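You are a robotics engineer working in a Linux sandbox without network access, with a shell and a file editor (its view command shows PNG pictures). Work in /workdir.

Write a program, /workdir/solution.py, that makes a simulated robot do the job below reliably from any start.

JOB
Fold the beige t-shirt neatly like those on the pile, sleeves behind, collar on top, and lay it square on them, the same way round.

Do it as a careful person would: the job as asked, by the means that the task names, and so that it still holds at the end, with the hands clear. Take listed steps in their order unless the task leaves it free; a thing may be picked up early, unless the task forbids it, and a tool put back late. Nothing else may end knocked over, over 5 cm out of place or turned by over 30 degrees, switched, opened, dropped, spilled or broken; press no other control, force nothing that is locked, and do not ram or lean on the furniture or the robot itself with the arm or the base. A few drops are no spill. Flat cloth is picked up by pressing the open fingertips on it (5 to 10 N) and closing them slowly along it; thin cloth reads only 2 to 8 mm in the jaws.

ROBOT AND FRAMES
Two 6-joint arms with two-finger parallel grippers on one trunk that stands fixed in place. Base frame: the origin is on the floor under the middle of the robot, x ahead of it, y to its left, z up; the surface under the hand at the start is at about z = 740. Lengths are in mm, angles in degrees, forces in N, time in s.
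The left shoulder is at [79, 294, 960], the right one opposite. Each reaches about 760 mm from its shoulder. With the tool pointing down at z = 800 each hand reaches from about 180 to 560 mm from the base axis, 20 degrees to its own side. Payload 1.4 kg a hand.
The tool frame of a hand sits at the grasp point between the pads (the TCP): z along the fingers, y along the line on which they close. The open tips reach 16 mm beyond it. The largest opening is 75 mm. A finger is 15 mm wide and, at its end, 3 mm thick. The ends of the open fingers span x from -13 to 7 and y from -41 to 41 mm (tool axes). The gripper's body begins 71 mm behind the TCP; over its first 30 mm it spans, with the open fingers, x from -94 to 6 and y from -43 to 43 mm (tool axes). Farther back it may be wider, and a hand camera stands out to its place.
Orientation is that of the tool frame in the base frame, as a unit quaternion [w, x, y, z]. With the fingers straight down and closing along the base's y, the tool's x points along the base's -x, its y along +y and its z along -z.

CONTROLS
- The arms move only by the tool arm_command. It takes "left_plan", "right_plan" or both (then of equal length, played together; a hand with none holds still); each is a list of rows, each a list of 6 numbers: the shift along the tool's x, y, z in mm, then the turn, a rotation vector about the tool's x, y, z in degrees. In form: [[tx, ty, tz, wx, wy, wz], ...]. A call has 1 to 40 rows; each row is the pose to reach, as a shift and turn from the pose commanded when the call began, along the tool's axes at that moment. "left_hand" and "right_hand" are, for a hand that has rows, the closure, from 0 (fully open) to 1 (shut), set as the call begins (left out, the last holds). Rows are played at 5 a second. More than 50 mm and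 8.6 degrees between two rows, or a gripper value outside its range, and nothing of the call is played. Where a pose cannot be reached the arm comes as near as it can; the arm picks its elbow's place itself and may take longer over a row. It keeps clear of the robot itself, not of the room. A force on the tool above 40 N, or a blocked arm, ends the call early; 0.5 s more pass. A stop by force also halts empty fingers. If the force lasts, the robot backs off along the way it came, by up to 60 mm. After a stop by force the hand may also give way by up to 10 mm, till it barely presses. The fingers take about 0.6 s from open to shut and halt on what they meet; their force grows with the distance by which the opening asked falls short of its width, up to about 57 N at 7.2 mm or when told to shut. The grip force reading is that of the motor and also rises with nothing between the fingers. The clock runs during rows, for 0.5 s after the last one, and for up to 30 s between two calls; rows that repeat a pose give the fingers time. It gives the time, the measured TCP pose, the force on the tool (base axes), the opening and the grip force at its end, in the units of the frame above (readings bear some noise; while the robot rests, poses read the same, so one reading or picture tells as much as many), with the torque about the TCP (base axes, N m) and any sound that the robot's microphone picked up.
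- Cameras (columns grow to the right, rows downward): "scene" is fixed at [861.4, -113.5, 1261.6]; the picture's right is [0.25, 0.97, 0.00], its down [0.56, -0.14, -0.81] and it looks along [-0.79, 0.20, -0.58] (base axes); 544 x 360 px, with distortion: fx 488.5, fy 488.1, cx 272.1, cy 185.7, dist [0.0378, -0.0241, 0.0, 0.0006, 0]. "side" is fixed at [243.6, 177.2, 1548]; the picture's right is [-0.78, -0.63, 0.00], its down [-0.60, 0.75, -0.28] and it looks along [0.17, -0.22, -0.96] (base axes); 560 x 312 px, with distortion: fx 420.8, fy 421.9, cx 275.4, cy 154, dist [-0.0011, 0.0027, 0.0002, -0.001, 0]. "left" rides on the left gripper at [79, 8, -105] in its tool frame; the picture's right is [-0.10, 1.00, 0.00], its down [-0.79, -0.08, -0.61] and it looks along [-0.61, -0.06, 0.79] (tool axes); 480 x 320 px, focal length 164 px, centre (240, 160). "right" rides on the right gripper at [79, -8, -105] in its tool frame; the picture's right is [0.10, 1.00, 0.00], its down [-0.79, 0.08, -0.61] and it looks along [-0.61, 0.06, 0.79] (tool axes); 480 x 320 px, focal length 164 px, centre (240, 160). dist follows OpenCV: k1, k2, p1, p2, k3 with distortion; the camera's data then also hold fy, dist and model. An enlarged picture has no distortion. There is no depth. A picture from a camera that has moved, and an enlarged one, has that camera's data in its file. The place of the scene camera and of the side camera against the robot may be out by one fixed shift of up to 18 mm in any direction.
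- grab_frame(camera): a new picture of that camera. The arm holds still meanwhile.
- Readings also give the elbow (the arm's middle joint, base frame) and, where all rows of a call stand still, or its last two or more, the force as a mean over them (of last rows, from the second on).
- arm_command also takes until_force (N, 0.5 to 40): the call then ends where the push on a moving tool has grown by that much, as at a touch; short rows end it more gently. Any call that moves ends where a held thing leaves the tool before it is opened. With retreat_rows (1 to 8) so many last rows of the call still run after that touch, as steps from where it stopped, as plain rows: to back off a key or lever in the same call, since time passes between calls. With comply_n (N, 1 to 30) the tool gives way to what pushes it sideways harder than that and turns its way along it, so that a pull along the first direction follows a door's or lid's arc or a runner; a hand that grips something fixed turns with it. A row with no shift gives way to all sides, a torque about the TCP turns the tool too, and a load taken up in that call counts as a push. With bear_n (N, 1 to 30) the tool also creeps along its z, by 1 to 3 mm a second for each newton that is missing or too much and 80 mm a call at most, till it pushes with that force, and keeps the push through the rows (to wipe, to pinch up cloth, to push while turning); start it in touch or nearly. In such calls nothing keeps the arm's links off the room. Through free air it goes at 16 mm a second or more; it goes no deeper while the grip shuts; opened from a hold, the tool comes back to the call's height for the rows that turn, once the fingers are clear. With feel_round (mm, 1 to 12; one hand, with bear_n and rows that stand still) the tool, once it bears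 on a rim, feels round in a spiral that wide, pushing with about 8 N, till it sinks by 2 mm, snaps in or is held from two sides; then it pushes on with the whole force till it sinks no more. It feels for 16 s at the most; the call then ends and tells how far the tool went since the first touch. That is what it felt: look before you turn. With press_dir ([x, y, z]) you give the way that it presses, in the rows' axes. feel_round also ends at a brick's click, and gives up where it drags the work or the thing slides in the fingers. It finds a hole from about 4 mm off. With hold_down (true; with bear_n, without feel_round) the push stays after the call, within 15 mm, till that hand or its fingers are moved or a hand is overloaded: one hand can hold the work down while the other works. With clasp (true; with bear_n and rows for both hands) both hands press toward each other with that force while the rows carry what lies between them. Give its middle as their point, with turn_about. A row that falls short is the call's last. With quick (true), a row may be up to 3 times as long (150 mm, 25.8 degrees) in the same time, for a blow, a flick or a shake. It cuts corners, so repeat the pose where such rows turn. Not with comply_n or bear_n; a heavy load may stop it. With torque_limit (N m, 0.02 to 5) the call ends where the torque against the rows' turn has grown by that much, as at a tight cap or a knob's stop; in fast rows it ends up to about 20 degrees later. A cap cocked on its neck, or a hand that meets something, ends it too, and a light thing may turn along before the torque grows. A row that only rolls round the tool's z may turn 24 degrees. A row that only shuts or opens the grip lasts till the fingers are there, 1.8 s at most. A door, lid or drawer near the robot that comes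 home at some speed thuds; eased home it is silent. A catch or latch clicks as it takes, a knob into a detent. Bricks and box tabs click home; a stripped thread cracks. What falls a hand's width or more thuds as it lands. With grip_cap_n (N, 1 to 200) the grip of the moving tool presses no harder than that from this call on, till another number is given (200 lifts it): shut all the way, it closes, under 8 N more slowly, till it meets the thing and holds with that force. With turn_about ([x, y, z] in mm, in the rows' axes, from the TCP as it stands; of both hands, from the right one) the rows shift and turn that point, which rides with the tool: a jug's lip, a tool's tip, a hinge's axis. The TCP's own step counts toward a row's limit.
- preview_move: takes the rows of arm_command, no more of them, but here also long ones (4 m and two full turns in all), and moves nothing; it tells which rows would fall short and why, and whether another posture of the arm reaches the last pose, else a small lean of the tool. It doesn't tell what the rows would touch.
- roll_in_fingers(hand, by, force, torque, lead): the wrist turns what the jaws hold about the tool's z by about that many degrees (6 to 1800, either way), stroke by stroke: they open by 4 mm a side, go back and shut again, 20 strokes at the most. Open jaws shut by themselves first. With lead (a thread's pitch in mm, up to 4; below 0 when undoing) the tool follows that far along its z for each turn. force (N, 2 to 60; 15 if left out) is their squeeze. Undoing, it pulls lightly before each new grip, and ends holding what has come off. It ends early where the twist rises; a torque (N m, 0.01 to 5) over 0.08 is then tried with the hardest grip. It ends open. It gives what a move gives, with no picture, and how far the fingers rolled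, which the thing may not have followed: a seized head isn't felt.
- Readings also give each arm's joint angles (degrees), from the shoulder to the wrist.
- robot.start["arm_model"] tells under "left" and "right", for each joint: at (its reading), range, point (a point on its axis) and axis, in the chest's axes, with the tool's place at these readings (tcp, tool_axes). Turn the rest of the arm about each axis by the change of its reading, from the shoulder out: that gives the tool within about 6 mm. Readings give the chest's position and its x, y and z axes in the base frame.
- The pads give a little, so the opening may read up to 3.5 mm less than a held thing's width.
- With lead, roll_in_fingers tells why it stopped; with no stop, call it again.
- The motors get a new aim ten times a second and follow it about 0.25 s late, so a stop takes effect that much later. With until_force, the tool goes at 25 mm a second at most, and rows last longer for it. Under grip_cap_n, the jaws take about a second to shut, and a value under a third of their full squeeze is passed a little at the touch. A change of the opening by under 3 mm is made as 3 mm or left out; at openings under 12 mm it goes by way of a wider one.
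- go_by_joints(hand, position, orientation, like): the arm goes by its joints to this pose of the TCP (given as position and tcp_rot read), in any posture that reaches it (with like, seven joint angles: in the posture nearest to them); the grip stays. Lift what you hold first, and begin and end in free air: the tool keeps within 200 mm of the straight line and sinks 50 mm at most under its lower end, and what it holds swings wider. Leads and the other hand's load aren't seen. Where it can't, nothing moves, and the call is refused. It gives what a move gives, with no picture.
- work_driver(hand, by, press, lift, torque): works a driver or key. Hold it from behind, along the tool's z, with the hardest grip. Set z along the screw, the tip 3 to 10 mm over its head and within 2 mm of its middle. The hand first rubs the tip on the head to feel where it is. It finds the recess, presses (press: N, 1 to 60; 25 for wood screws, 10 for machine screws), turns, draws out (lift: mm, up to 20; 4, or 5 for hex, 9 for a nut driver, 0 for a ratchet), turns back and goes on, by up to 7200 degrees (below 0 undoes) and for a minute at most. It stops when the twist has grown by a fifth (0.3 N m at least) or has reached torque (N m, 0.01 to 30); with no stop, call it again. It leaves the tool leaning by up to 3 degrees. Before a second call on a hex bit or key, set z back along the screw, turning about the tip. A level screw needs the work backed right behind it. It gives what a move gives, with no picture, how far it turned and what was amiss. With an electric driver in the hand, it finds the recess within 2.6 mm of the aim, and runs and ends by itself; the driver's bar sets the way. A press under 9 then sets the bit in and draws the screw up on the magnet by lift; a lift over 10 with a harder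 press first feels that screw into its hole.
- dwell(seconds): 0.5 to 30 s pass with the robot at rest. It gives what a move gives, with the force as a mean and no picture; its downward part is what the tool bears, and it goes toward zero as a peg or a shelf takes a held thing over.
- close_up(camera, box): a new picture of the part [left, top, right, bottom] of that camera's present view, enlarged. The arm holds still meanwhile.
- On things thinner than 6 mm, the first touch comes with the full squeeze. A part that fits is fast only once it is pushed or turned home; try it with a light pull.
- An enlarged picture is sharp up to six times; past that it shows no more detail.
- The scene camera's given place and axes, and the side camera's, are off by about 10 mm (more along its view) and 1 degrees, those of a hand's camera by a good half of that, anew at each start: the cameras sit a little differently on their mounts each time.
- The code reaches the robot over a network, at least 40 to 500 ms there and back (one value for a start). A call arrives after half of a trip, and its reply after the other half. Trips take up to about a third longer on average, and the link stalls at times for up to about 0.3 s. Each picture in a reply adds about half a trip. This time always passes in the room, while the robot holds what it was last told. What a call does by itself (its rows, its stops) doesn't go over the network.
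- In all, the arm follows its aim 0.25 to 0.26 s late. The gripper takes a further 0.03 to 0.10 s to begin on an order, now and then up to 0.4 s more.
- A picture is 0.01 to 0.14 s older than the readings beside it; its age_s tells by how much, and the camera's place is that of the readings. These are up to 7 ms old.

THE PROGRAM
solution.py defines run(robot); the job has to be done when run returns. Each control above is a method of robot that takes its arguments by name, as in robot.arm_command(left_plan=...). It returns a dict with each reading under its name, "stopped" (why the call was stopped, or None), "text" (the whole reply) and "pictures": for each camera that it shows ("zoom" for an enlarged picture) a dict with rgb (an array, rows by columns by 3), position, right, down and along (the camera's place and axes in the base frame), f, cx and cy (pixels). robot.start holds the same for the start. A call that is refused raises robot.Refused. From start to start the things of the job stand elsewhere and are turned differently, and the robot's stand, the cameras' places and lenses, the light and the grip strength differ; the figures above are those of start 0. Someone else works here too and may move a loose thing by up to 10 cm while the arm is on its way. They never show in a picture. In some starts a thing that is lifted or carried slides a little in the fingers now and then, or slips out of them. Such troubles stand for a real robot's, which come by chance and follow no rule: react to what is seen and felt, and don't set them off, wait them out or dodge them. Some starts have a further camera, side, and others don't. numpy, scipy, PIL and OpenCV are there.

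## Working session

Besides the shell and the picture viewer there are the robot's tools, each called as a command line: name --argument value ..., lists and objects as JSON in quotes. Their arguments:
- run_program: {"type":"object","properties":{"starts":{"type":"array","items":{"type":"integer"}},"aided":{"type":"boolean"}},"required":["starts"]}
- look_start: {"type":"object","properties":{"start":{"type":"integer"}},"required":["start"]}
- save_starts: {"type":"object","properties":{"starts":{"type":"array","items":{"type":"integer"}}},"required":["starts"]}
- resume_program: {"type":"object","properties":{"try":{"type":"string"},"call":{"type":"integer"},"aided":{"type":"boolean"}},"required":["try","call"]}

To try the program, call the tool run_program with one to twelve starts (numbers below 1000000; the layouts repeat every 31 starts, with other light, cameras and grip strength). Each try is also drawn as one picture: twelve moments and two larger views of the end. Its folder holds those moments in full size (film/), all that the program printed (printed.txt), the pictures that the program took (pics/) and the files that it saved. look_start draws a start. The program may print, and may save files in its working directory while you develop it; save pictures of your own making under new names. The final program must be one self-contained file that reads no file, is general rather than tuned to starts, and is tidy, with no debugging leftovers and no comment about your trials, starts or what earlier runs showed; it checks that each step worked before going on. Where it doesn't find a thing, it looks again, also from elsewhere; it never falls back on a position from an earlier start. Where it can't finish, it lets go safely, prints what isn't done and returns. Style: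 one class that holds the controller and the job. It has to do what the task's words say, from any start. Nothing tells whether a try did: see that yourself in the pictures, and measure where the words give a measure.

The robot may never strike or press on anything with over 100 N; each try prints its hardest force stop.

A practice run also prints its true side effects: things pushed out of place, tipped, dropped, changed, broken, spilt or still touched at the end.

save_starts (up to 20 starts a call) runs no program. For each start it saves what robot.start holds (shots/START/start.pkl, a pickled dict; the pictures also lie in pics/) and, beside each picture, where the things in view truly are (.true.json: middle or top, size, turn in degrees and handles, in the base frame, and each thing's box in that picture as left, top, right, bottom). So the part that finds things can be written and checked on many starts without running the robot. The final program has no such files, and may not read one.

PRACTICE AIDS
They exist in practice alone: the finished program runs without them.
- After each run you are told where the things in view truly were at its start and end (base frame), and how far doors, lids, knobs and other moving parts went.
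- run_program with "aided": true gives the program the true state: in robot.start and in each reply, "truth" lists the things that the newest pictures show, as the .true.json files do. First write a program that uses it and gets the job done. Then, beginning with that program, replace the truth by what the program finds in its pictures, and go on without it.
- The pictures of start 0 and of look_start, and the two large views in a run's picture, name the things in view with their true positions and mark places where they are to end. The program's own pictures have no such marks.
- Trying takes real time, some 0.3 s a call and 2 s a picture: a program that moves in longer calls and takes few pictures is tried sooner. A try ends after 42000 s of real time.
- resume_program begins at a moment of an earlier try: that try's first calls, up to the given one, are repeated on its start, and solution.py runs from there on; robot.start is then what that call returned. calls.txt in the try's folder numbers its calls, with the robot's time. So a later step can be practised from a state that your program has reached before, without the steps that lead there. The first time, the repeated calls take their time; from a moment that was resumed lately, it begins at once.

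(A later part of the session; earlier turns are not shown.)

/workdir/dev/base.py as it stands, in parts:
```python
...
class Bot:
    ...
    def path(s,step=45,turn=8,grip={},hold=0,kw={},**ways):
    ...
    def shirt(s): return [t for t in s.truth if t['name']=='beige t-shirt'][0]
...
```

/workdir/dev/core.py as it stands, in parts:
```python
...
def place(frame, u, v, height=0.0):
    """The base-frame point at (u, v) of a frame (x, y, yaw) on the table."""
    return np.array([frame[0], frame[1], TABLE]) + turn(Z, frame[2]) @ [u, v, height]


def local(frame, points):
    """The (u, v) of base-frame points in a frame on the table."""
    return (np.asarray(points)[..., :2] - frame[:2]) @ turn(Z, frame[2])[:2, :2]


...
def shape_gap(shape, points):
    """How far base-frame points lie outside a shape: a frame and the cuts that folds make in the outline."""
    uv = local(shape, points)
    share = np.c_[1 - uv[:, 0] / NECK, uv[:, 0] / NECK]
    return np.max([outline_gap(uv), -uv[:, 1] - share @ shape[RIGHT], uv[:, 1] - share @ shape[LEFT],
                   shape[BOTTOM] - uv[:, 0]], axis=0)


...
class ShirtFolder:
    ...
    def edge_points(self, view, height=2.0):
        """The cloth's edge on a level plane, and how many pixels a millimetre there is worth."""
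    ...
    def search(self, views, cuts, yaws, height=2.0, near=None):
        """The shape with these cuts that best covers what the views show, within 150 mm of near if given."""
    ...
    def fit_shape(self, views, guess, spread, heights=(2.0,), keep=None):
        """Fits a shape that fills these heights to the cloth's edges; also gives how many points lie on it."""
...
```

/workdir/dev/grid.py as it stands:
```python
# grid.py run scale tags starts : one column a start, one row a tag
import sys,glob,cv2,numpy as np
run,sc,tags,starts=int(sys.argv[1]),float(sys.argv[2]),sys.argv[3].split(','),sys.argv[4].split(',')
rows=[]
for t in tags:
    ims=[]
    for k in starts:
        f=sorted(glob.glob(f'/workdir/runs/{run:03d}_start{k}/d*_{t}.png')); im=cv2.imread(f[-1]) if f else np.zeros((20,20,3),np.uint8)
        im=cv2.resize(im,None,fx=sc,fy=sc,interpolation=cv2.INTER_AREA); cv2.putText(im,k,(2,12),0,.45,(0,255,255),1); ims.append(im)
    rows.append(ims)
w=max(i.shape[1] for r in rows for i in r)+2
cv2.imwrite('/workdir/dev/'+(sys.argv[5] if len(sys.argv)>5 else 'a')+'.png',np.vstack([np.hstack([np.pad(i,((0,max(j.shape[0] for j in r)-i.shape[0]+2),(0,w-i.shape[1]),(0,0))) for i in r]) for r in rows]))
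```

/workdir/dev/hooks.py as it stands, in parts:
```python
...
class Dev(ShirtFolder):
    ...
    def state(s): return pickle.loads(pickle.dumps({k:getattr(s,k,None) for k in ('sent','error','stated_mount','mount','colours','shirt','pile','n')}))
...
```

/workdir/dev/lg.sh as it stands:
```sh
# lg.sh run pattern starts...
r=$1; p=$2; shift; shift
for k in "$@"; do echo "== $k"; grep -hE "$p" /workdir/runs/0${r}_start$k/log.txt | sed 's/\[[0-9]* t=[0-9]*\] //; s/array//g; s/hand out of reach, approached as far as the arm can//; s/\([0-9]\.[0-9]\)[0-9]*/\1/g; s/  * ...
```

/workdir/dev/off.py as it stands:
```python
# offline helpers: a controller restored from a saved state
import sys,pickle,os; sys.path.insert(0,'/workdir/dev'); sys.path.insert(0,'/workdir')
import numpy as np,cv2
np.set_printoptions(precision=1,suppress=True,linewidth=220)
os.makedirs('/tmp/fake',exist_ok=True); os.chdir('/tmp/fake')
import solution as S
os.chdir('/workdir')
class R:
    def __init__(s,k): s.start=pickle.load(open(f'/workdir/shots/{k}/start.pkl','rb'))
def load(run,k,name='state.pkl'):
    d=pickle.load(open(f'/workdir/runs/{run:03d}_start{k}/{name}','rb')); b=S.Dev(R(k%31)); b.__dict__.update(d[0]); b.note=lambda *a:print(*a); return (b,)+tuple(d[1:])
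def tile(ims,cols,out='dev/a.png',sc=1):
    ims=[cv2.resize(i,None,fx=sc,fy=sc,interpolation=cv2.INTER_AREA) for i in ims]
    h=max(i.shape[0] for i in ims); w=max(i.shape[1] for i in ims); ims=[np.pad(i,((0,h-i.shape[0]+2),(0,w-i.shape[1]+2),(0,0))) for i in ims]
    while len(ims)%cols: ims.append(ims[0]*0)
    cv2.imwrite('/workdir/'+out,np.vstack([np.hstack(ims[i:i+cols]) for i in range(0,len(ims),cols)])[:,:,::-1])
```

View /workdir/dev/a.png

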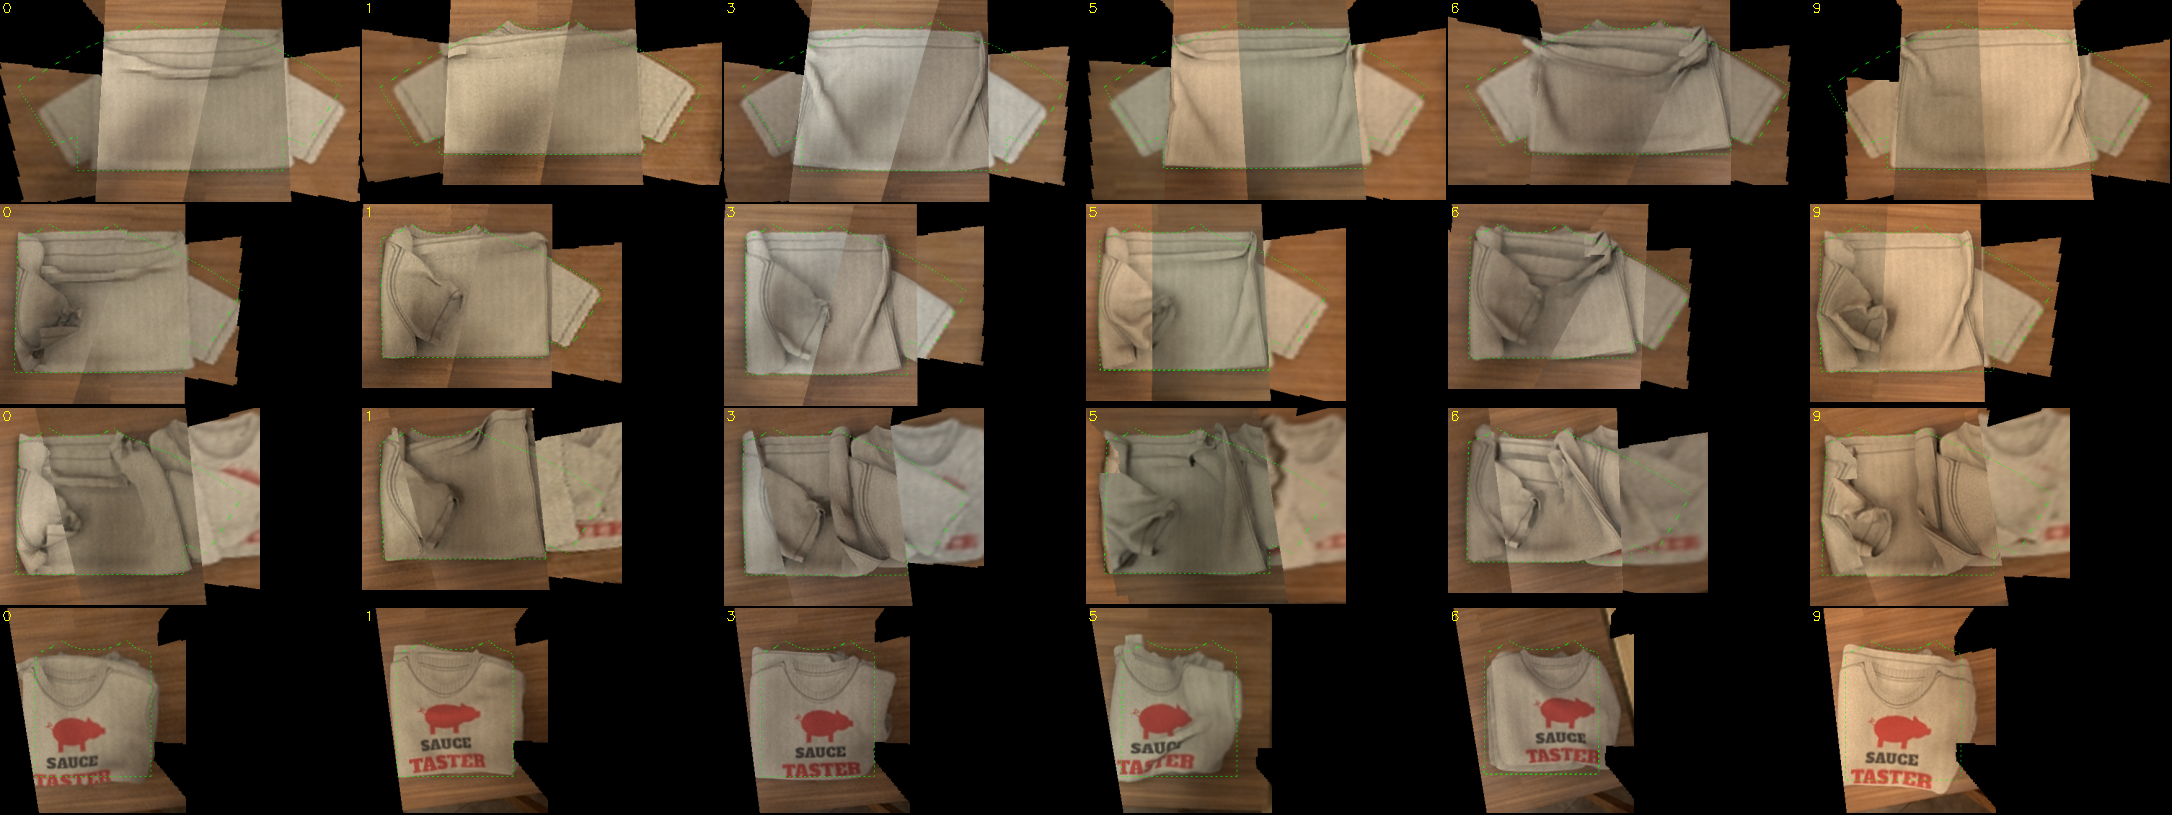

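View /workdir/dev/b.png

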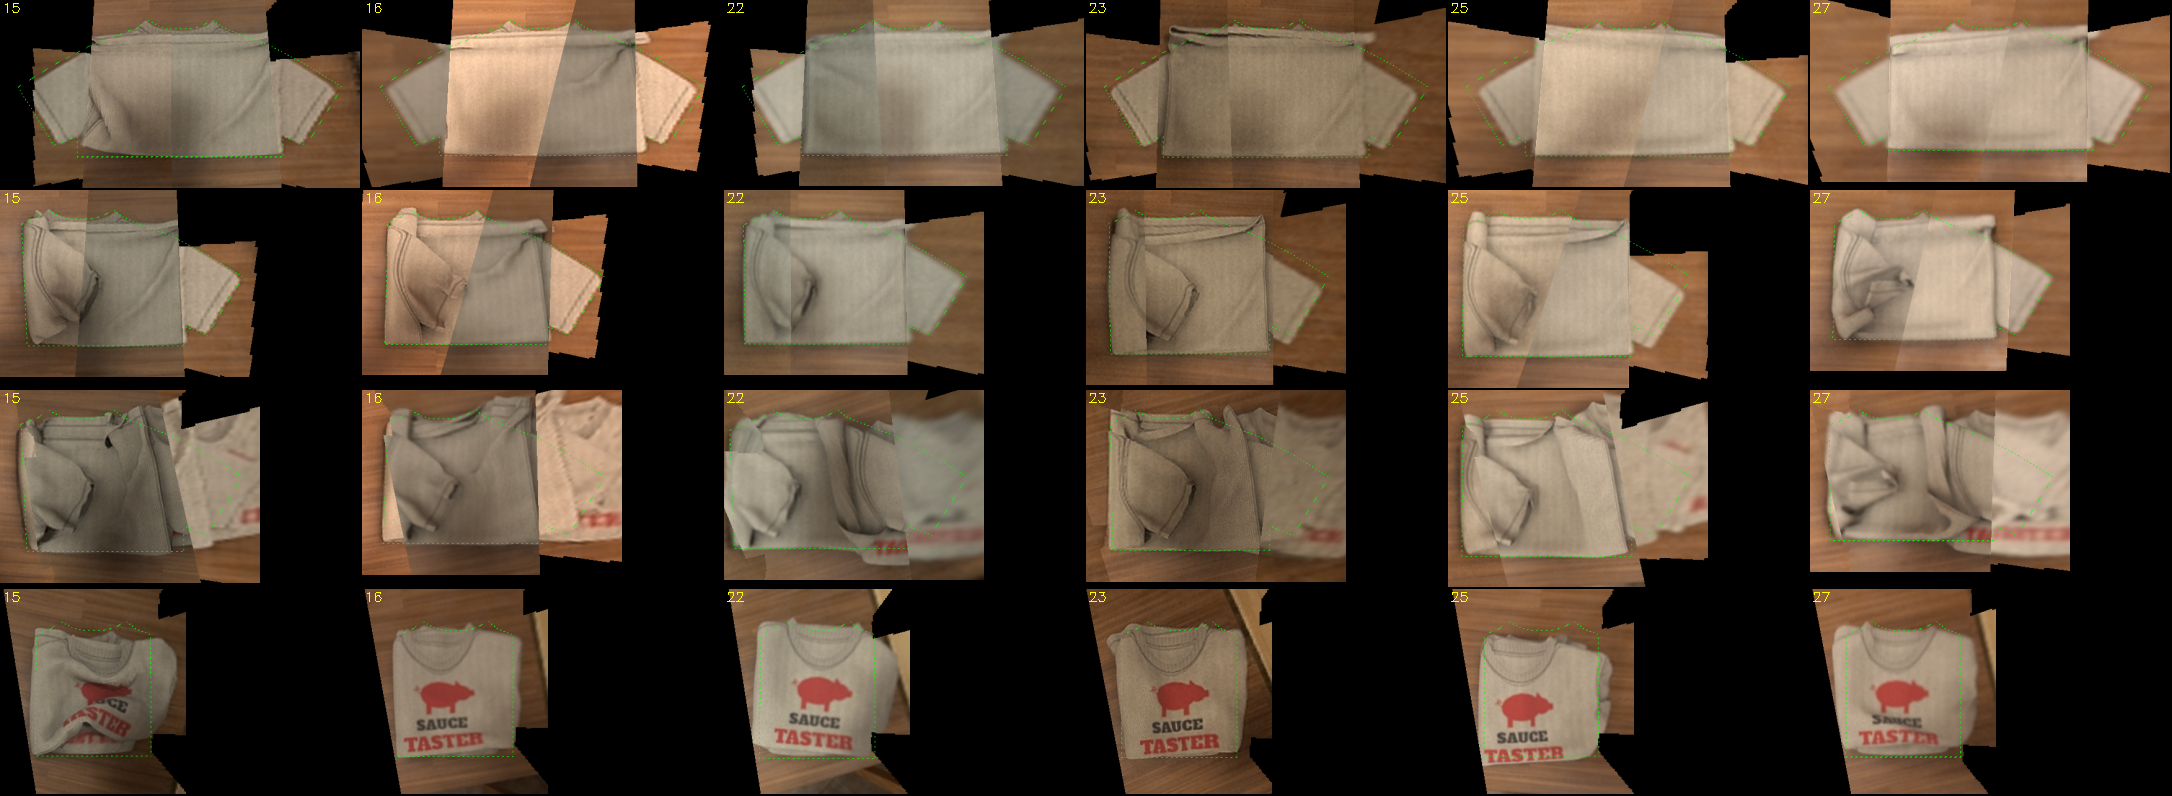

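View /workdir/start0/pics/000_scene.png

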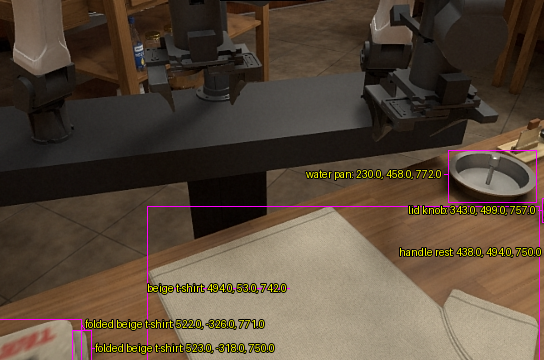

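```bash
cd /workdir; sh dev/lg.sh 20 "ONPILE|VARIANT|TRUTH (half|left|drawn)|laid|survey half" 0 1 3 5 6 9 15 16 22 23 25 27; python3 - <<'E'
import json
print(json.dumps([t for t in json.load(open('/workdir/shots/0/pics/000_side.true.json')) if 'shirt' in t['name']])[:2500] if isinstance(json.load(open('/workdir/shots/0/pics/000_side.true.json')),list) else str(json.load(open('/workdir/shots/0/pics/000_side.true.json')))[:2500])
E
```

```text
== 0
VARIANT 0.4 {'high': 90} 130 {'opening': 60, 'depth': 42}
laid {'right': (([ 402.3, -148.2]), 29, 2.9), 'left': (([402.4, 153.9]), 27, 2.9)}
survey half [145.1 12.5 16.1 400. 400. 400. 400. 205.2]
TRUTH half hemR,hemL,cuffL,cuffR [[438, -165], [426, 129], [320, 230], [320, -273]] neck [406, -21] top 26.0
TRUTH left hemR,hemL,cuffL,cuffR [[442, -160], [421, 63], [317, 6], [324, -270]] neck [409, -17] top 54.0
TRUTH drawn hemR,hemL,cuffL,cuffR [[431, -103], [421, 58], [317, 0], [327, -252]] neck [408, -21] top 58.0
ONPILE [[-120, -74], [65, -111], [81, 132], [-125, 114], [65, 36]] 44.0
== 1
VARIANT 0.7 {'high': 190} 175 {'opening': 60, 'depth': 42}
laid {'right': (([ 404.4, -149.4]), 30, 2.1), 'left': (([400. , 148.3]), 25, 2.6)}
survey half [115.5 45.6 13.3 400. 400. 400. 400. 231.4]
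TRUTH half hemR,hemL,cuffL,cuffR [[418, -153], [370, 162], [333, 257], [351, -245]] neck [429, 10] top 32.0
TRUTH left hemR,hemL,cuffL,cuffR [[418, -159], [433, 73], [332, -13], [352, -251]] neck [430, 3] top 36.0
TRUTH drawn hemR,hemL,cuffL,cuffR [[471, -124], [441, 80], [346, -12], [380, -225]] neck [441, 9] top 62.0
ONPILE [[-101, -101], [78, -113], [115, 100], [-110, 96], [87, 15]] 42.0
== 3
VARIANT 0.4 {'high': 140, 'tuck': True} 215 {'opening': 44, 'depth': 26}
laid {'right': (([ 402.5, -149.1]), 29, 2.8), 'left': (([401. , 154.2]), 24, 2.4)}
survey half [122.1 4.2 16.2 400. 400. 400. 400. 204.8]
TRUTH half hemR,hemL,cuffL,cuffR [[421, -115], [427, 165], [332, 264], [313, -237]] neck [411, 11] top 27.0
TRUTH left hemR,hemL,cuffL,cuffR [[425, -121], [419, 85], [319, -33], [319, -246]] neck [411, 3] top 39.0
TRUTH drawn hemR,hemL,cuffL,cuffR [[424, -67], [421, 89], [323, -30], [321, -215]] neck [414, 7] top 71.0
ONPILE [[-108, -98], [81, -106], [106, 112], [-113, 116], [77, -6]] 48.0
== 5
VARIANT 0.7 {'high': 90} 175 {'opening': 44, 'depth': 26}
laid {'right': (([ 404.3, -147.7]), 27, 2.7), 'left': (([404.4, 151.8]), 28, 2.0)}
survey half [ 81.3 -169.5 15.3 400. 400. 400. 400. 208.9]
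TRUTH half hemR,hemL,cuffL,cuffR [[426, -133], [417, 156], [326, 257], [327, -245]] neck [414, 6] top 33.0
TRUTH left hemR,hemL,cuffL,cuffR [[427, -135], [429, 82], [328, -4], [327, -246]] neck [416, 6] top 47.0
TRUTH drawn hemR,hemL,cuffL,cuffR [[429, -85], [427, 73], [328, -14], [336, -234]] neck [415, -3] top 71.0
ONPILE [[-106, -48], [44, -109], [101, 107], [-117, 112], [81, 38]] 53.0
== 6
VARIANT 0.4 {'high': 190} 215 {'opening': 60, 'depth': 42}
laid {'right': (([ 399.6, -149.1]), 27, 1.3), 'left': (([401.5, 152.9]), 26, 2.7)}
survey half [140.5 72.7 17.9 400. 400. 400. 400. 232.2]
TRUTH half hemR,hemL,cuffL,cuffR [[406, -132], [414, 152], [357, 243], [343, -259]] neck [438, -10] top 59.0
TRUTH left hemR,hemL,cuffL,cuffR [[404, -136], [437, 50], [338, -16], [342, -266]] neck [436, -17] top 61.0
TRUTH drawn hemR,hemL,cuffL,cuffR [[415, -53], [435, 49], [336, -16], [344, -234]] neck [433, -17] top 73.0
ONPILE [[-106, -118], [66, -134], [93, 74], [-91, 67], [91, -27]] 35.0
== 9
VARIANT 0.7 {'high': 140, 'tuck': True} 130 {'opening': 60, 'depth': 42}
laid {'right': (([ 399.3, -145.8]), 21, 2.9), 'left': (([402.9, 155. ]), 24, 2.4)}
survey half [111.4 -74.2 15.8 400. 400. 400. 400. 207.3]
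TRUTH half hemR,hemL,cuffL,cuffR [[449, -146], [435, 144], [338, 243], [340, -258]] neck [425, -7] top 28.0
TRUTH left hemR,hemL,cuffL,cuffR [[447, -131], [428, 61], [335, 13], [337, -244]] neck [425, 9] top 44.0
TRUTH drawn hemR,hemL,cuffL,cuffR [[453, -63], [429, 62], [339, 11], [360, -217]] neck [429, 10] top 68.0
ONPILE [[-123, -70], [79, -110], [109, 98], [-121, 102], [68, 4]] 33.0
== 15
VARIANT 0.4 {'high': 90} 215 {'opening': 44, 'depth': 26}
laid {'right': (([ 401.5, -147.6]), 25, 2.8), 'left': (([404.7, 149.9]), 29, 1.2)}
survey half [ 54.7 -101.8 13.3 400. 400. 400. 400. 227.5]
TRUTH half hemR,hemL,cuffL,cuffR [[420, -165], [408, 151], [354, 253], [347, -249]] neck [439, 1] top 37.0
TRUTH left hemR,hemL,cuffL,cuffR [[422, -168], [439, 78], [349, -22], [349, -251]] neck [441, -1] top 54.0
TRUTH drawn hemR,hemL,cuffL,cuffR [[443, -106], [430, 77], [338, -18], [336, -222]] neck [428, 2] top 64.0
ONPILE [[-80, -106], [58, -137], [104, 92], [-110, 97], [69, -22]] 58.0
== 16
VARIANT 0.7 {'high': 190} 130 {'opening': 44, 'depth': 26}
laid {'right': (([ 402.1, -150.2]), 28, 2.0), 'left': (([399.7, 152.1]), 26, 2.6)}
survey half [164.3 -8.5 14.9 400. 400. 400. 400. 229.8]
TRUTH half hemR,hemL,cuffL,cuffR [[413, -166], [404, 160], [354, 250], [350, -252]] neck [438, -1] top 27.0
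TRUTH left hemR,hemL,cuffL,cuffR [[415, -173], [449, 50], [336, -29], [350, -260]] neck [440, -9] top 37.0
TRUTH drawn hemR,hemL,cuffL,cuffR [[446, -144], [449, 47], [337, -24], [345, -237]] neck [438, -10] top 65.0
ONPILE [[-96, -82], [80, -93], [113, 96], [-112, 96], [94, 27]] 44.0
== 22
VARIANT 0.4 {'high': 140, 'tuck': True} 175 {'opening': 60, 'depth': 42}
laid {'right': (([ 400.9, -146.2]), 20, 3.0), 'left': (([401.6, 155.2]), 22, 1.5)}
survey half [ 160.3 -141.4 15.1 400. 400. 400. 400. 230. ]
TRUTH half hemR,hemL,cuffL,cuffR [[430, -164], [418, 158], [361, 248], [357, -253]] neck [448, -3] top 26.0
TRUTH left hemR,hemL,cuffL,cuffR [[429, -170], [446, 73], [347, -17], [357, -259]] neck [448, -9] top 35.0
TRUTH drawn hemR,hemL,cuffL,cuffR [[443, -30], [438, 97], [340, 9], [358, -213]] neck [440, 15] top 71.0
ONPILE [[-104, -102], [62, -136], [114, 91], [-87, 108], [101, -10]] 32.0
== 23
VARIANT 0.7 {'high': 90} 130 {'opening': 60, 'depth': 42}
laid {'right': (([ 402.6, -151.5]), 26, 2.8), 'left': (([402., 150.]), 26, 2.0)}
survey half [ 217.9 -137. 18.1 400. 400. 400. 400. 227.2]
TRUTH half hemR,hemL,cuffL,cuffR [[410, -159], [420, 160], [343, 255], [343, -247]] neck [433, 4] top 34.0
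TRUTH left hemR,hemL,cuffL,cuffR [[440, -154], [430, 62], [325, -41], [336, -252]] neck [419, 1] top 35.0
TRUTH drawn hemR,hemL,cuffL,cuffR [[446, -104], [437, 55], [330, -44], [336, -230]] neck [425, -6] top 61.0
ONPILE [[-98, -101], [99, -91], [87, 120], [-116, 80], [89, 15]] 44.0
== 25
VARIANT 0.4 {'high': 190} 175 {'opening': 44, 'depth': 26}
laid {'right': (([ 403.8, -149.9]), 27, 2.7), 'left': (([402.2, 153.2]), 26, 2.7)}
survey half [112.1 19.2 15.7 400. 400. 400. 400. 229.3]
TRUTH half hemR,hemL,cuffL,cuffR [[411, -166], [445, 154], [351, 245], [353, -256]] neck [439, -5] top 25.0
TRUTH left hemR,hemL,cuffL,cuffR [[445, -156], [442, 81], [323, -2], [332, -252]] neck [421, -1] top 40.0
TRUTH drawn hemR,hemL,cuffL,cuffR [[406, -101], [445, 81], [328, -2], [351, -222]] neck [424, 0] top 73.0
ONPILE [[-107, -94], [62, -102], [85, 96], [-128, 105], [72, 39]] 51.0
== 27
VARIANT 0.7 {'high': 140, 'tuck': True} 215 {'opening': 44, 'depth': 26}
laid {'right': (([ 400.3, -150.4]), 23, 2.9), 'left': (([402.5, 149.6]), 28, 2.9)}
survey half [235.8 -22. 16.3 400. 400. 400. 400. 237.8]
TRUTH half hemR,hemL,cuffL,cuffR [[423, -171], [402, 152], [359, 247], [357, -255]] neck [444, -4] top 30.0
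TRUTH left hemR,hemL,cuffL,cuffR [[425, -179], [430, 41], [352, -15], [358, -265]] neck [444, -13] top 53.0
TRUTH drawn hemR,hemL,cuffL,cuffR [[452, -66], [431, 42], [351, -7], [355, -236]] neck [442, -13] top 77.0
ONPILE [[-86, -100], [92, -103], [104, 114], [-98, 98], [93, 6]] 53.0
{'time_s': 0.0, 'things': [{'name': 'beige t-shirt', 'centre': [494.0, 53.0, 742.0], 'corners': [[315.0, -168.0, 742.0], [671.0, -160.0, 743.0], [538.0, 327.0, 743.0], [227.0, 153.0, 742.0]], 'top_z': 748.0, 'own_corners': [[315.0, -168.0, 742.0], [227.0, 153.0, 742.0], [538.0, 327.0, 743.0], [671.0, -160.0, 743.0]], 'lies_open': 1.0, 'neck': [690.0, 107.0, 742.0], 'box': [113, 20, 363, 267]}, {'name': 'side handle', 'centre': [444.0, 470.0, 762.0], 'size': [16.0, 70.0, 31.0], 'yaw': -75.0, 'tilt': 0, 'foot_top_z': [747.0, 778.0]}, {'name': 'water pan', 'centre': [230.0, 458.0, 772.0], 'size': [147.0, 147.0, 64.0], 'yaw': -75.0, 'tilt': 0, 'foot_top_z': [740.0, 804.0]}, {'name': 'lid knob', 'centre': [343.0, 499.0, 757.0], 'size': [30.0, 30.0, 34.0], 'yaw': -75.0, 'tilt': 0, 'foot_top_z': [740.0, 774.0]}, {'name': 'handle rest', 'centre': [438.0, 494.0, 750.0], 'size': [90.0, 80.0, 20.0], 'yaw': -75.0, 'tilt': 0, 'foot_top_z': [740.0, 760.0], 'box': [77, 310, 87, 314]}, {'name': 'side handle', 'centre': [431.0, 518.0, 762.0], 'size': [16.0, 70.0, 31.0], 'yaw': -75.0, 'tilt': 0, 'foot_top_z': [747.0, 778.0]}, {'name': 'folded beige t-shirt', 'centre': [522.0, -326.0, 771.0], 'size': [189.0, 229.0, 21.0], 'yaw': -80.0, 'tilt': 0, 'foot_top_z': [761.0, 782.0], 'box': [274, -6, 374, 22]}, {'name': 'folded beige t-shirt', 'centre': [523.0, -318.0, 750.0], 'size': [189.0, 229.0, 21.0], 'yaw': -83.0, 'tilt': 0, 'foot_top_z': [738.0, 762.0], 'box': [271, 0, 296, 30]}]}
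```

```bash
cd /workdir; sh dev/lg.sh 20 "TRUTH lifted|dragged|^.*line |survey left|left edge|body at|put " 0 1 3 5 6 9 15 16 22 23 25 27 | cut -c1-150; python3 dev/grid.py 020 0.45 liftview 0,3,5,9,16 a
```

```text
== 0
line 195.9 32.8 45
dragged 42.3 -12.5 -4.1
TRUTH lifted hemR,hemL,cuffL,cuffR [[199, -154], [179, 162], [357, 252], [354, -251]] neck [442, 1] top 199.0
dragged -4.8 0.4 0.8
TRUTH lifted hemR,hemL,cuffL,cuffR [[228, -158], [241, 161], [357, 251], [351, -251]] neck [440, 0] top 199.0
survey left [138.8 16.6 16.7 400. 400. 112.8 101.5 208.8]
cuff at [355.5 171.4] body at [353.6 430.9] 6.9
body at [333.4 201.2] -2.0
left edge 103.0 [337.1 304.1]
put [330.9 -77. ] 73.0 6.8 [ 0.2 0.6 -0.7]
== 1
line 184.1 19.3 35
dragged 53.0 -8.2 -3.0
TRUTH lifted hemR,hemL,cuffL,cuffR [[180, -154], [146, 162], [337, 261], [354, -240]] neck [430, 14] top 195.0
dragged -10.6 -0.8 0.2
TRUTH lifted hemR,hemL,cuffL,cuffR [[232, -155], [225, 161], [333, 258], [350, -244]] neck [429, 11] top 200.0
survey left [110.9 53.5 14.8 400. 400. 94.3 100.8 233.3]
cuff at [358.6 167.3] body at [317. 414.1] 9.0
body at [319. 173.2] -1.2
left edge 102.0 [321.3 275.2]
put [332.7 -79.8] 72.1 6.5 [ 0.1 0.7 -0.7]
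== 3
line 188.7 27.5 -10
dragged 92.5 -20.2 -5.8
TRUTH lifted hemR,hemL,cuffL,cuffR [[150, -163], [120, 160], [352, 248], [358, -251]] neck [441, 0] top 200.0
dragged 4.0 -2.0 -1.7
TRUTH lifted hemR,hemL,cuffL,cuffR [[227, -165], [222, 160], [350, 249], [350, -252]] neck [440, -1] top 202.0
survey left [115.2 16.5 16.8 400. 400. 95.2 95.6 205.4]
cuff at [360.7 164. ] body at [362. 399.6] 6.8
body at [337.5 166.1] -2.3
left edge 100.0 [341.6 266.1]
put [333. -79.6] 73.3 5.6 [ 0.1 0.7 -0.7]
== 5
line 150.0 0 0
dragged 93.3 -14.9 -0.8
TRUTH lifted hemR,hemL,cuffL,cuffR [[134, -146], [131, 178], [354, 257], [349, -242]] neck [437, 7] top 199.0
dragged -1.8 -8.7 0.1
TRUTH lifted hemR,hemL,cuffL,cuffR [[225, -149], [228, 173], [351, 257], [344, -245]] neck [435, 5] top 199.0
survey left [ 77.2 -168.1 16.5 400. 400. 106.3 108.7 212.5]
cuff at [354.6 170. ] body at [375.5 411. ] -0.8
body at [339.2 186.8] -3.6
left edge 107.0 [345.9 293.6]
put [335.7 -81. ] 77.4 3.1 [ 0.3 0.3 -0.9]
== 6
line 243.8 0 40
dragged 55.9 -3.5 -1.9
TRUTH lifted hemR,hemL,cuffL,cuffR [[170, -159], [168, 162], [353, 245], [350, -255]] neck [438, -5] top 202.0
dragged -6.2 8.8 1.2
TRUTH lifted hemR,hemL,cuffL,cuffR [[223, -165], [239, 156], [354, 246], [345, -257]] neck [437, -7] top 206.0
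survey left [137.9 78.7 19.5 400. 400. 99.7 94.7 232.1]
cuff at [391.7 216.5] body at [318.3 456.9] 17.7
body at [336.4 161.9] 0.3
left edge 100.0 [335.9 261.9]
put [332.9 -80.4] 71.5 7.0 [ 0.1 0.7 -0.7]
== 9
line 205.2 0.2 40
dragged 55.0 -10.0 -0.2
TRUTH lifted hemR,hemL,cuffL,cuffR [[182, -160], [185, 156], [366, 248], [367, -253]] neck [453, -2] top 196.0
dragged -12.1 -4.7 0.2
TRUTH lifted hemR,hemL,cuffL,cuffR [[246, -164], [253, 149], [365, 248], [363, -253]] neck [451, -2] top 198.0
survey left [113. -92. 18.6 400. 400. 112.7 114. 210.1]
cuff at [378.5 176.4] body at [342.2 404.2] 14.5
body at [336.3 178.3] -3.4
left edge 109.0 [342.8 287.1]
put [328.1 -76.9] 68.4 6.8 [ 0.1 0.7 -0.7]
== 15
line 150.0 0 -5
dragged 102.7 -17.7 -1.2
TRUTH lifted hemR,hemL,cuffL,cuffR [[131, -151], [127, 180], [359, 253], [356, -247]] neck [443, 3] top 199.0
dragged -2.5 -22.0 -2.7
TRUTH lifted hemR,hemL,cuffL,cuffR [[240, -146], [226, 183], [354, 255], [349, -247]] neck [440, 2] top 201.0
survey left [ 51.4 -101.5 14.7 400. 400. 76.4 95.9 229.4]
cuff at [328.8 149.7] body at [387.4 384. ] -13.7
body at [347.5 173.4] -7.7
left edge 97.0 [360.6 269.5]
put [334. -80.6] 74.3 5.2 [ 0.3 0.4 -0.9]
== 16
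line 204.0 0 45
dragged 50.8 2.6 -0.7
TRUTH lifted hemR,hemL,cuffL,cuffR [[180, -161], [178, 154], [358, 248], [355, -253]] neck [441, -3] top 195.0
dragged -11.9 -0.6 -1.2
TRUTH lifted hemR,hemL,cuffL,cuffR [[238, -162], [235, 161], [353, 250], [351, -252]] neck [440, -1] top 197.0
survey left [159.7 -1.8 16.3 400. 400. 99.7 88.2 231.3]
cuff at [361.1 186.7] body at [316.5 430.4] 10.5
body at [329.6 172.6] 0.1
left edge 94.0 [329.4 266.6]
put [332.2 -78.1] 72.9 6.9 [ 0.3 0.6 -0.7]
== 22
line 257.2 0 45
dragged 45.8 -7.1 2.4
TRUTH lifted hemR,hemL,cuffL,cuffR [[181, -151], [199, 179], [361, 249], [363, -253]] neck [450, -3] top 192.0
dragged 7.7 -11.1 -1.0
TRUTH lifted hemR,hemL,cuffL,cuffR [[227, -154], [225, 176], [360, 249], [360, -251]] neck [449, -1] top 190.0
survey left [ 156.8 -141.8 17. 400. 400. 93.7 98.9 231.6]
cuff at [413.7 223.9] body at [337.9 457.6] 18.1
body at [356.1 171. ] -1.3
left edge 132.0 [359.1 303. ]
put [331. -77.8] 71.5 5.5 [ 0.4 0.4 -0.8]
== 23
line 333.0 0 45
dragged -27.9 2.1 2.8
TRUTH lifted hemR,hemL,cuffL,cuffR [[249, -164], [261, 165], [348, 250], [350, -251]] neck [438, 0] top 197.0
survey left [ 223.8 -124.7 19. 400. 400. 88.3 93.6 215.8]
cuff at [358.8 228.1] body at [257.6 446.6] 28.1
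body at [317.7 178.5] 9.5
left edge 96.0 [301.8 273.2]
put [330.8 -79.2] 73.4 5.2 [ 0.5 0.4 -0.7]
== 25
line 150.0 32.1 30
dragged 52.9 -2.4 -5.2
TRUTH lifted hemR,hemL,cuffL,cuffR [[199, -163], [160, 156], [353, 255], [367, -247]] neck [445, 6] top 198.0
dragged -0.8 6.8 -0.4
TRUTH lifted hemR,hemL,cuffL,cuffR [[237, -160], [231, 159], [351, 254], [360, -248]] neck [444, 5] top 203.0
survey left [130.2 17.3 17.1 400. 400. 107.8 105.8 211.6]
cuff at [358.4 163.8] body at [388.2 409.7] -1.8
body at [340.5 168.1] -7.9
left edge 110.0 [355.6 277. ]
put [333.9 -79. ] 76.9 4.0 [ 0.2 0.6 -0.8]
== 27
line 295.9 0 45
dragged 5.4 -5.2 0.3
TRUTH lifted hemR,hemL,cuffL,cuffR [[226, -165], [232, 160], [362, 244], [359, -258]] neck [446, -8] top 199.0
survey left [228.3 -5. 17. 400. 400. 96.9 90.9 238.6]
cuff at [397.9 209. ] body at [335.2 444.4] 14.4
body at [334.7 180.1] 2.9
left edge 101.0 [329.6 280.9]
put [330.5 -79.3] 73.0 3.8 [ 0.4 0.6 -0.7]
```

View /workdir/dev/a.png

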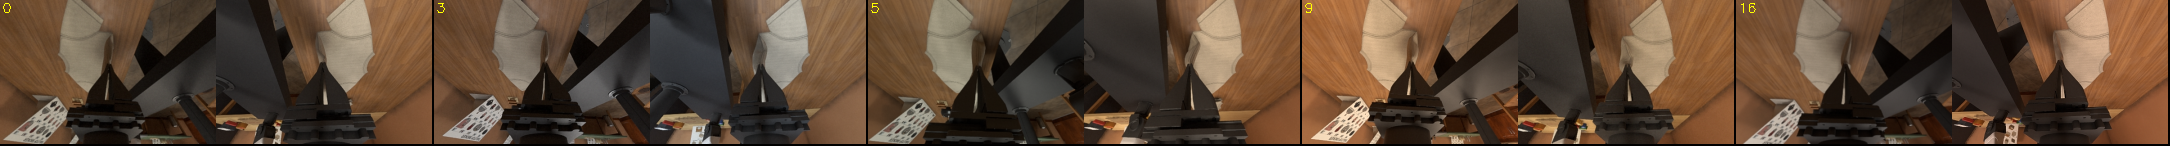

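```bash
cd /workdir; grep -l "left the tool" runs/*/log.txt; grep -B6 -A3 "left the tool" runs/016_start6/log.txt | cut -c1-260; echo; grep -hE "pressed|shut" runs/020_start{6,15,22,5}/log.txt | sed 's/array//g; s/  */ /g' | cut -c1-220; grep -h "MARK" runs/020_start22/log.txt; cat dev/fake.py | head -60; nproc
```

```text
runs/016_start6/log.txt
[27 t=58] TRUTH left hemR,hemL,cuffL,cuffR [[12, -171], [16, 82], [284, 94], [355, -258]] neck [443, -6] top 48.0
[27 t=58] MARK left
[29 t=62] corner [4.4 4.9] 1
[31 t=66] pressed cuff {'right': (array([-5.8, -3.6,  0.8]), [2.1, 0.1, 6.6])}
[32 t=68] shut {'right': (array([-6.1, -2.8,  0.6]), 0.9, [-3.6, -2.9, 8.0])}
[32 t=68] drawn in [0. 0. 0.]
[33 t=71]    .. stopped in row 10 (right hand): the held thing left the tool; the commanded pose is now the measured one ['stopped in row 10 (right hand): the held thing left the tool; the commanded pose is now the measured one']
[33 t=71] swung [262.2 -89.7] 38 0.0
[42 t=90] collar [42, 31, 19, 38, 32, 20]
[42 t=90] survey right [ 217.7   96.2   17.2   94.3  121.9  104.3  101.1 -100. ]

[16 t=38] pressed hem {'left': (([1. , 0.1, 6.5]), [0.5, -1.7, 13.3]), 'right': (([-4.2, -3.9, -2.5]), [0.4, -0.1, 6.2])}
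[17 t=44] shut {'left': (([3. , 4.3, 6.6]), 2.7, [0.8, -1.2, 11.7]), 'right': (([-3.6, -3. , -2.5]), 1.5, [-1.3, -1.4, 5.0])}
[41 t=88] pressed cuff {'left': (([-1.4, 0. , 4.2]), [-0.4, 1.0, 11.0])}
[42 t=90] shut {'left': (([-0. , -3.6, 4.5]), 2.3, [-0.3, 1.4, 8.5])}
[56 t=122] pressed cuff {'right': (([-5.2, -0.6, 1.1]), [-7.8, -3.4, 8.5])}
[57 t=124] shut {'right': (([-4.2, 2.2, 1.2]), 2.1, [-3.5, -1.3, 6.9])}
[72 t=158] pressed side {'right': (([-1.2, -1.4, -3.4]), [-5.7, -3.4, 6.3])}
[73 t=160] shut {'right': (([-2.6, -6.7, -2.3]), 7.6, [-1.8, -1.7, 7.7])}
[16 t=30] pressed hem {'left': (([ 1.1, -0.8, 6.4]), [0.4, 2.2, 10.8]), 'right': (([-1.8, 0. , 2.4]), [0.2, -0.4, 10.2])}
[17 t=31] shut {'left': (([-0.6, -2.4, 6.2]), 1.2, [-0.7, 0.2, 8.4]), 'right': (([2.5, 1.1, 2.3]), 3.0, [-0.5, -0.2, 7.6])}
[41 t=66] pressed cuff {'left': (([-2.3, 1.2, 2.1]), [-0.7, 0.9, 10.5])}
[42 t=67] shut {'left': (([ 2.3, -3.7, 2.3]), 2.4, [-0.1, 0.8, 8.3])}
[56 t=93] pressed cuff {'right': (([-0.1, -0.1, 2.8]), [-1.2, -1.6, 8.7])}
[57 t=95] shut {'right': (([-0.4, 2.9, 3. ]), 2.4, [0.0, -0.9, 9.1])}
[72 t=122] pressed side {'right': (([-0. , 0.1, 0.1]), [-3.7, -2.5, 7.3])}
[73 t=123] shut {'right': (([ 1.1, -4.3, 1.8]), 5.6, [1.2, 1.4, 8.4])}
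[16 t=30] pressed hem {'left': (([ 0.4, -0.9, 4.2]), [0.3, 2.4, 11.2]), 'right': (([0.5, 0. , 4.1]), [-2.1, 0.8, 20.3])}
[17 t=32] shut {'left': (([-2.4, -3.3, 4.4]), 1.5, [0.4, 0.9, 11.5]), 'right': (([14.2, 4.1, 4.1]), 3.3, [-2.1, 0.4, 17.3])}
[41 t=66] pressed cuff {'left': (([-1. , 1.5, 1.7]), [-0.5, 1.1, 9.0])}
[42 t=67] shut {'left': (([ 1.4, -2.5, 1.4]), 2.2, [-0.7, 0.4, 8.1])}
[56 t=93] pressed cuff {'right': (([0.4, 1.4, 2.5]), [3.0, 0.0, 9.7])}
[57 t=94] shut {'right': (([0.4, 6.8, 1.9]), 2.2, [-1.2, -0.6, 9.6])}
[73 t=126] pressed side {'right': (([-0.9, 2.3, -1.7]), [0.7, 1.2, 8.0])}
[74 t=127] shut {'right': (([-0.9, -5.8, -0.2]), 5.9, [2.2, 0.6, 10.5])}
[16 t=31] pressed hem {'left': (([ 1.2, -0.2, 0.8]), [2.1, -2.9, 6.5]), 'right': (([ 0.3, -0.9, 3.9]), [-2.7, -0.2, 12.3])}
[17 t=33] shut {'left': (([-1.3, -1.3, 1. ]), 2.0, [0.1, 0.1, 6.7]), 'right': (([11. , 1.6, 3.7]), 3.1, [-0.6, 0.0, 9.0])}
[41 t=68] pressed cuff {'left': (([-6. , 3.7, -1.9]), [-1.3, 0.1, 5.4])}
[42 t=69] shut {'left': (([-3.5, 2.4, -2. ]), 1.7, [-0.7, -0.1, 4.5])}
[56 t=97] pressed cuff {'right': (([-4. , -1.3, 3.9]), [-2.3, -0.6, 8.8])}
[57 t=98] shut {'right': (([-3.5, 2. , 3.9]), 2.0, [-0.8, -0.3, 6.7])}
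[72 t=125] pressed side {'right': (([-3.1, 0.2, 0.2]), [-2.3, -2.0, 5.6])}
[73 t=126] shut {'right': (([-3.7, -4.5, 1.7]), 3.1, [-2.1, -1.4, 6.9])}
[12 t=20] MARK start
[37 t=60] MARK half
[52 t=87] MARK left
[71 t=121] MARK drawn
[86 t=146] MARK end
# kinematic stand-in for the robot, to catch exceptions and unreachable poses before a real run
import sys,pickle,os; sys.path.insert(0,'/workdir/dev'); sys.path.insert(0,'/workdir')
import numpy as np,cv2
from scipy.spatial.transform import Rotation as Rot
import pnp
from kin import Arm
class Fake:
    class Refused(Exception): pass
    def __init__(s,k):
        s.start=pickle.load(open(f'/workdir/shots/{k}/start.pkl','rb')); s.r=dict(s.start); s.o,s.M=pnp.frame(k); s.r['text']=''; s.r['stopped']=None
        s.p={};s.m={}; s.arm={h:Arm(s.start['arm_model'][h],np.array(s.start['chest position'])) for h in('left','right')}; s.q={h:None for h in s.arm}
        for h in('left','right'):
            q=s.r[h+'_tcp_rot']; R=Rot.from_quat(q[1:]+q[:1]).as_matrix(); p=np.array(s.r[h+'_position']); s.p[h]=p,R; c=s.start['pictures'][h]
            s.m[h]=R.T@(c['position']-p),np.array([c['right'],c['down'],c['along']])@R
        poly=np.vstack([pnp.HALF,pnp.HALF[-2:0:-1]*[1,-1]]); s.G=np.zeros((1400,1400),np.uint8); cv2.fillPoly(s.G,[(poly[:,::-1]+[700,400]).astype(np.int32)],1)
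        from sig import PILE; px,py,a=PILE[k]; a=np.radians(a); c=np.array([[1,1],[1,-1],[-1,-1],[-1,1]])*[112,94]@np.array([[np.cos(a),np.sin(a)],[-np.sin(a),np.cos(a)]])+[px,py]; cv2.fillPoly(s.G,[(((c-s.o)@s.M.T)[:,::-1]+[700,400]).astype(np.int32)],1)
    def arm_command(s,**k):
        s.r=dict(s.r); n=0
        for h in('left','right'):
            if h+'_plan' not in k: continue
            p,R=s.p[h]; last=np.zeros(6); n=len(k[h+'_plan']); assert n<=40
            for row in np.array(k[h+'_plan']):
                Q=Rot.from_rotvec(row[3:],degrees=True); assert np.linalg.norm(row[:3]-last[:3])<=50,('step',row,last); assert np.degrees((Q*Rot.from_rotvec(last[3:],degrees=True).inv()).magnitude())<=8.6,'turn'; last=row
                s.p[h]=p+R@row[:3],R@Q.as_matrix(); s.q[h],e=s.arm[h].ik(*s.p[h],s.q[h])
                if e>2: print('UNREACHABLE',h,s.p[h][0].round(),e.round(),s.q[h].round())
            s.r[h+'_position']=s.p[h][0].tolist(); q=Rot.from_matrix(s.p[h][1]).as_quat(); s.r[h+'_tcp_rot']=[q[3],*q[:3]]
            if h+'_hand' in k: s.r[h+'_grip_width']=max(2,75*(1-k[h+'_hand']))
        s.r['t']+=n/5+.5; return s.r
    def preview_move(s,**k): return {'text':''}
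    def grab_frame(s,camera):
        h=camera if camera in s.p else 'left'; p,R=s.p[h]; o,M=s.m[h]; M=M@R.T; c=dict(position=p+R@o,right=M[0],down=M[1],along=M[2],f=164.1,cx=240.,cy=160.)
        yy,xx=np.mgrid[0:320,0:480]; d=pnp.rays(c,np.c_[xx.ravel(),yy.ravel()]+.5); t=(742-c['position'][2])/np.minimum(d[:,2],-1e-3); uv=(c['position'][:2]+d[:,:2]*t[:,None]-s.o)@s.M.T
        m=s.G[np.clip(uv[:,0]+400,0,1399).astype(int),np.clip(uv[:,1]+700,0,1399).astype(int)].reshape(320,480,1)
        c['rgb']=np.where(m,[190,165,130],[150,100,60]).astype(np.uint8)
        for sg in(-1,1):
            q=(np.array([4.3,sg*39,15])-o)@s.m[h][1].T; x,y=q[:2]/q[2]*164.1+[240,160]; cv2.fillPoly(c['rgb'],[np.int32([[x,y],[x-sg*3,y+70],[x+sg*70,y+70]])],(30,30,30))
        return {'pictures':{camera:c}}
if __name__=='__main__':
    os.makedirs('/tmp/fake',exist_ok=True); os.chdir('/tmp/fake'); import solution
    for k in sys.argv[1:]: solution.run(Fake(int(k)))
    print(open('log.txt').read()[-6000:])
2
```

```bash
cd /workdir; cat > dev/t_fit.py <<'E'
import sys,re,ast; sys.path.insert(0,'/workdir/dev')
from off import *
def locate(b,views,guess,keep,span=100):
    cell,corner=4.0,np.array([-200.0,-500.0])
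    us,vs=np.arange(corner[0],650,cell),np.arange(corner[1],500,cell)
    grid=np.dstack(np.meshgrid(us,vs,indexing='ij')).reshape(-1,2)
    gap=S.shape_gap(np.r_[0,0,0,guess[3:]],grid)
    worth=(np.exp(-(gap/6)**2)-0.3*(gap<-15))*keep(*grid.T)
    worth,rim=np.float32(worth.reshape(len(us),len(vs))),int(span/cell)
    points=np.concatenate([b.edge_points(v,5)[0] for v in views]); best=-np.inf,guess
    for yaw in guess[2]+np.arange(-18,19,3):
        frame=np.r_[S.place(np.r_[S.place(guess,333,0)[:2],yaw],-333,0)[:2],yaw]
        seen=np.histogram2d(*S.local(frame,points).T,bins=[np.r_[us,us[-1]+cell]-cell/2,np.r_[vs,vs[-1]+cell]-cell/2])[0]
        score=cv2.matchTemplate(np.pad(np.float32(seen>0),rim),worth,cv2.TM_CCORR)
        if score.max()>best[0]:
            shift=(np.array(np.unravel_index(score.argmax(),score.shape))-rim)*cell; best=score.max(),np.r_[S.place(frame,*shift)[:2],yaw,guess[3:]]
    return best[1]
for k in [0,1,3,5,6,9,15,16,22,23,25,27]:
    marks,views=pickle.load(open(f'/workdir/runs/020_start{k}/state.pkl','rb')); log=open(f'/workdir/runs/020_start{k}/log.txt').read(); out=[]
    for tag in('half','left'):
        b=S.Dev(R(k)); b.__dict__.update(marks[tag]); b.note=lambda *a:None
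        m=re.search(r'TRUTH %s hemR,hemL,cuffL,cuffR (\[\[.*?\]\]) neck (\[.*?\])'%tag,log); T=[S.place(b.shirt,*p) for p in ast.literal_eval(m[1])[2:]+[ast.literal_eval(m[2])]]
        g=b.shirt.copy(); g[7]=226
        if tag=='left': g[5:7]=94
        keep=lambda u,v:(u>150)&((u<365)|(np.abs(v)>185)|((v>-70)&(v<(70 if tag=='half' else 0))))
        f=locate(b,views[tag],g,keep)
        f,c=b.fit_shape(views[tag],f,np.r_[12,12,2.5,15*(g[3:7]<200),20],(3,8 if tag=='half' else 12),keep)
        out+=[tag,S.local(f,np.array(T[tag=='left':])).round().astype(int).tolist(),f[5:].round().astype(int).tolist()[(tag=='half')*2:],c]
    print(k,*out)
E
python3 dev/t_fit.py
```

```text
0 half [[328, 251], [326, -252], [413, 0]] [212] 248 left [[331, -278], [416, -24]] [99, 97, 216] 207
1 half [[334, 257], [353, -245], [430, 10]] [233] 298 left [[354, -253], [432, 1]] [91, 100, 235] 310
3 half [[330, 248], [328, -253], [417, -2]] [210] 214 left [[346, -260], [434, -10]] [82, 81, 228] 231
5 half [[346, 258], [346, -244], [434, 6]] [228] 253 left [[329, -251], [417, 2]] [97, 107, 214] 247
6 half [[359, 245], [341, -257], [438, -9]] [233] 293 left [[342, -266], [441, -19]] [100, 96, 237] 253
9 half [[345, 248], [348, -253], [433, -1]] [215] 200 left [[346, -262], [434, -9]] [94, 100, 219] 175
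15 half [[353, 252], [349, -250], [440, 0]] [228] 325 left [[350, -251], [443, -1]] [77, 96, 231] 267
16 half [[354, 250], [351, -252], [439, -1]] [230] 337 left [[351, -260], [441, -9]] [100, 89, 233] 246
22 half [[361, 248], [357, -253], [448, -3]] [230] 345 left [[359, -261], [449, -11]] [89, 98, 233] 238
23 half [[343, 254], [346, -248], [435, 3]] [229] 297 left [[338, -252], [423, 0]] [86, 95, 219] 247
25 half [[355, 251], [352, -250], [440, 0]] [231] 346 left [[340, -257], [429, -6]] [98, 104, 219] 229
27 half [[360, 246], [359, -256], [445, -5]] [239] 317 left [[359, -264], [444, -12]] [95, 92, 239] 242
```

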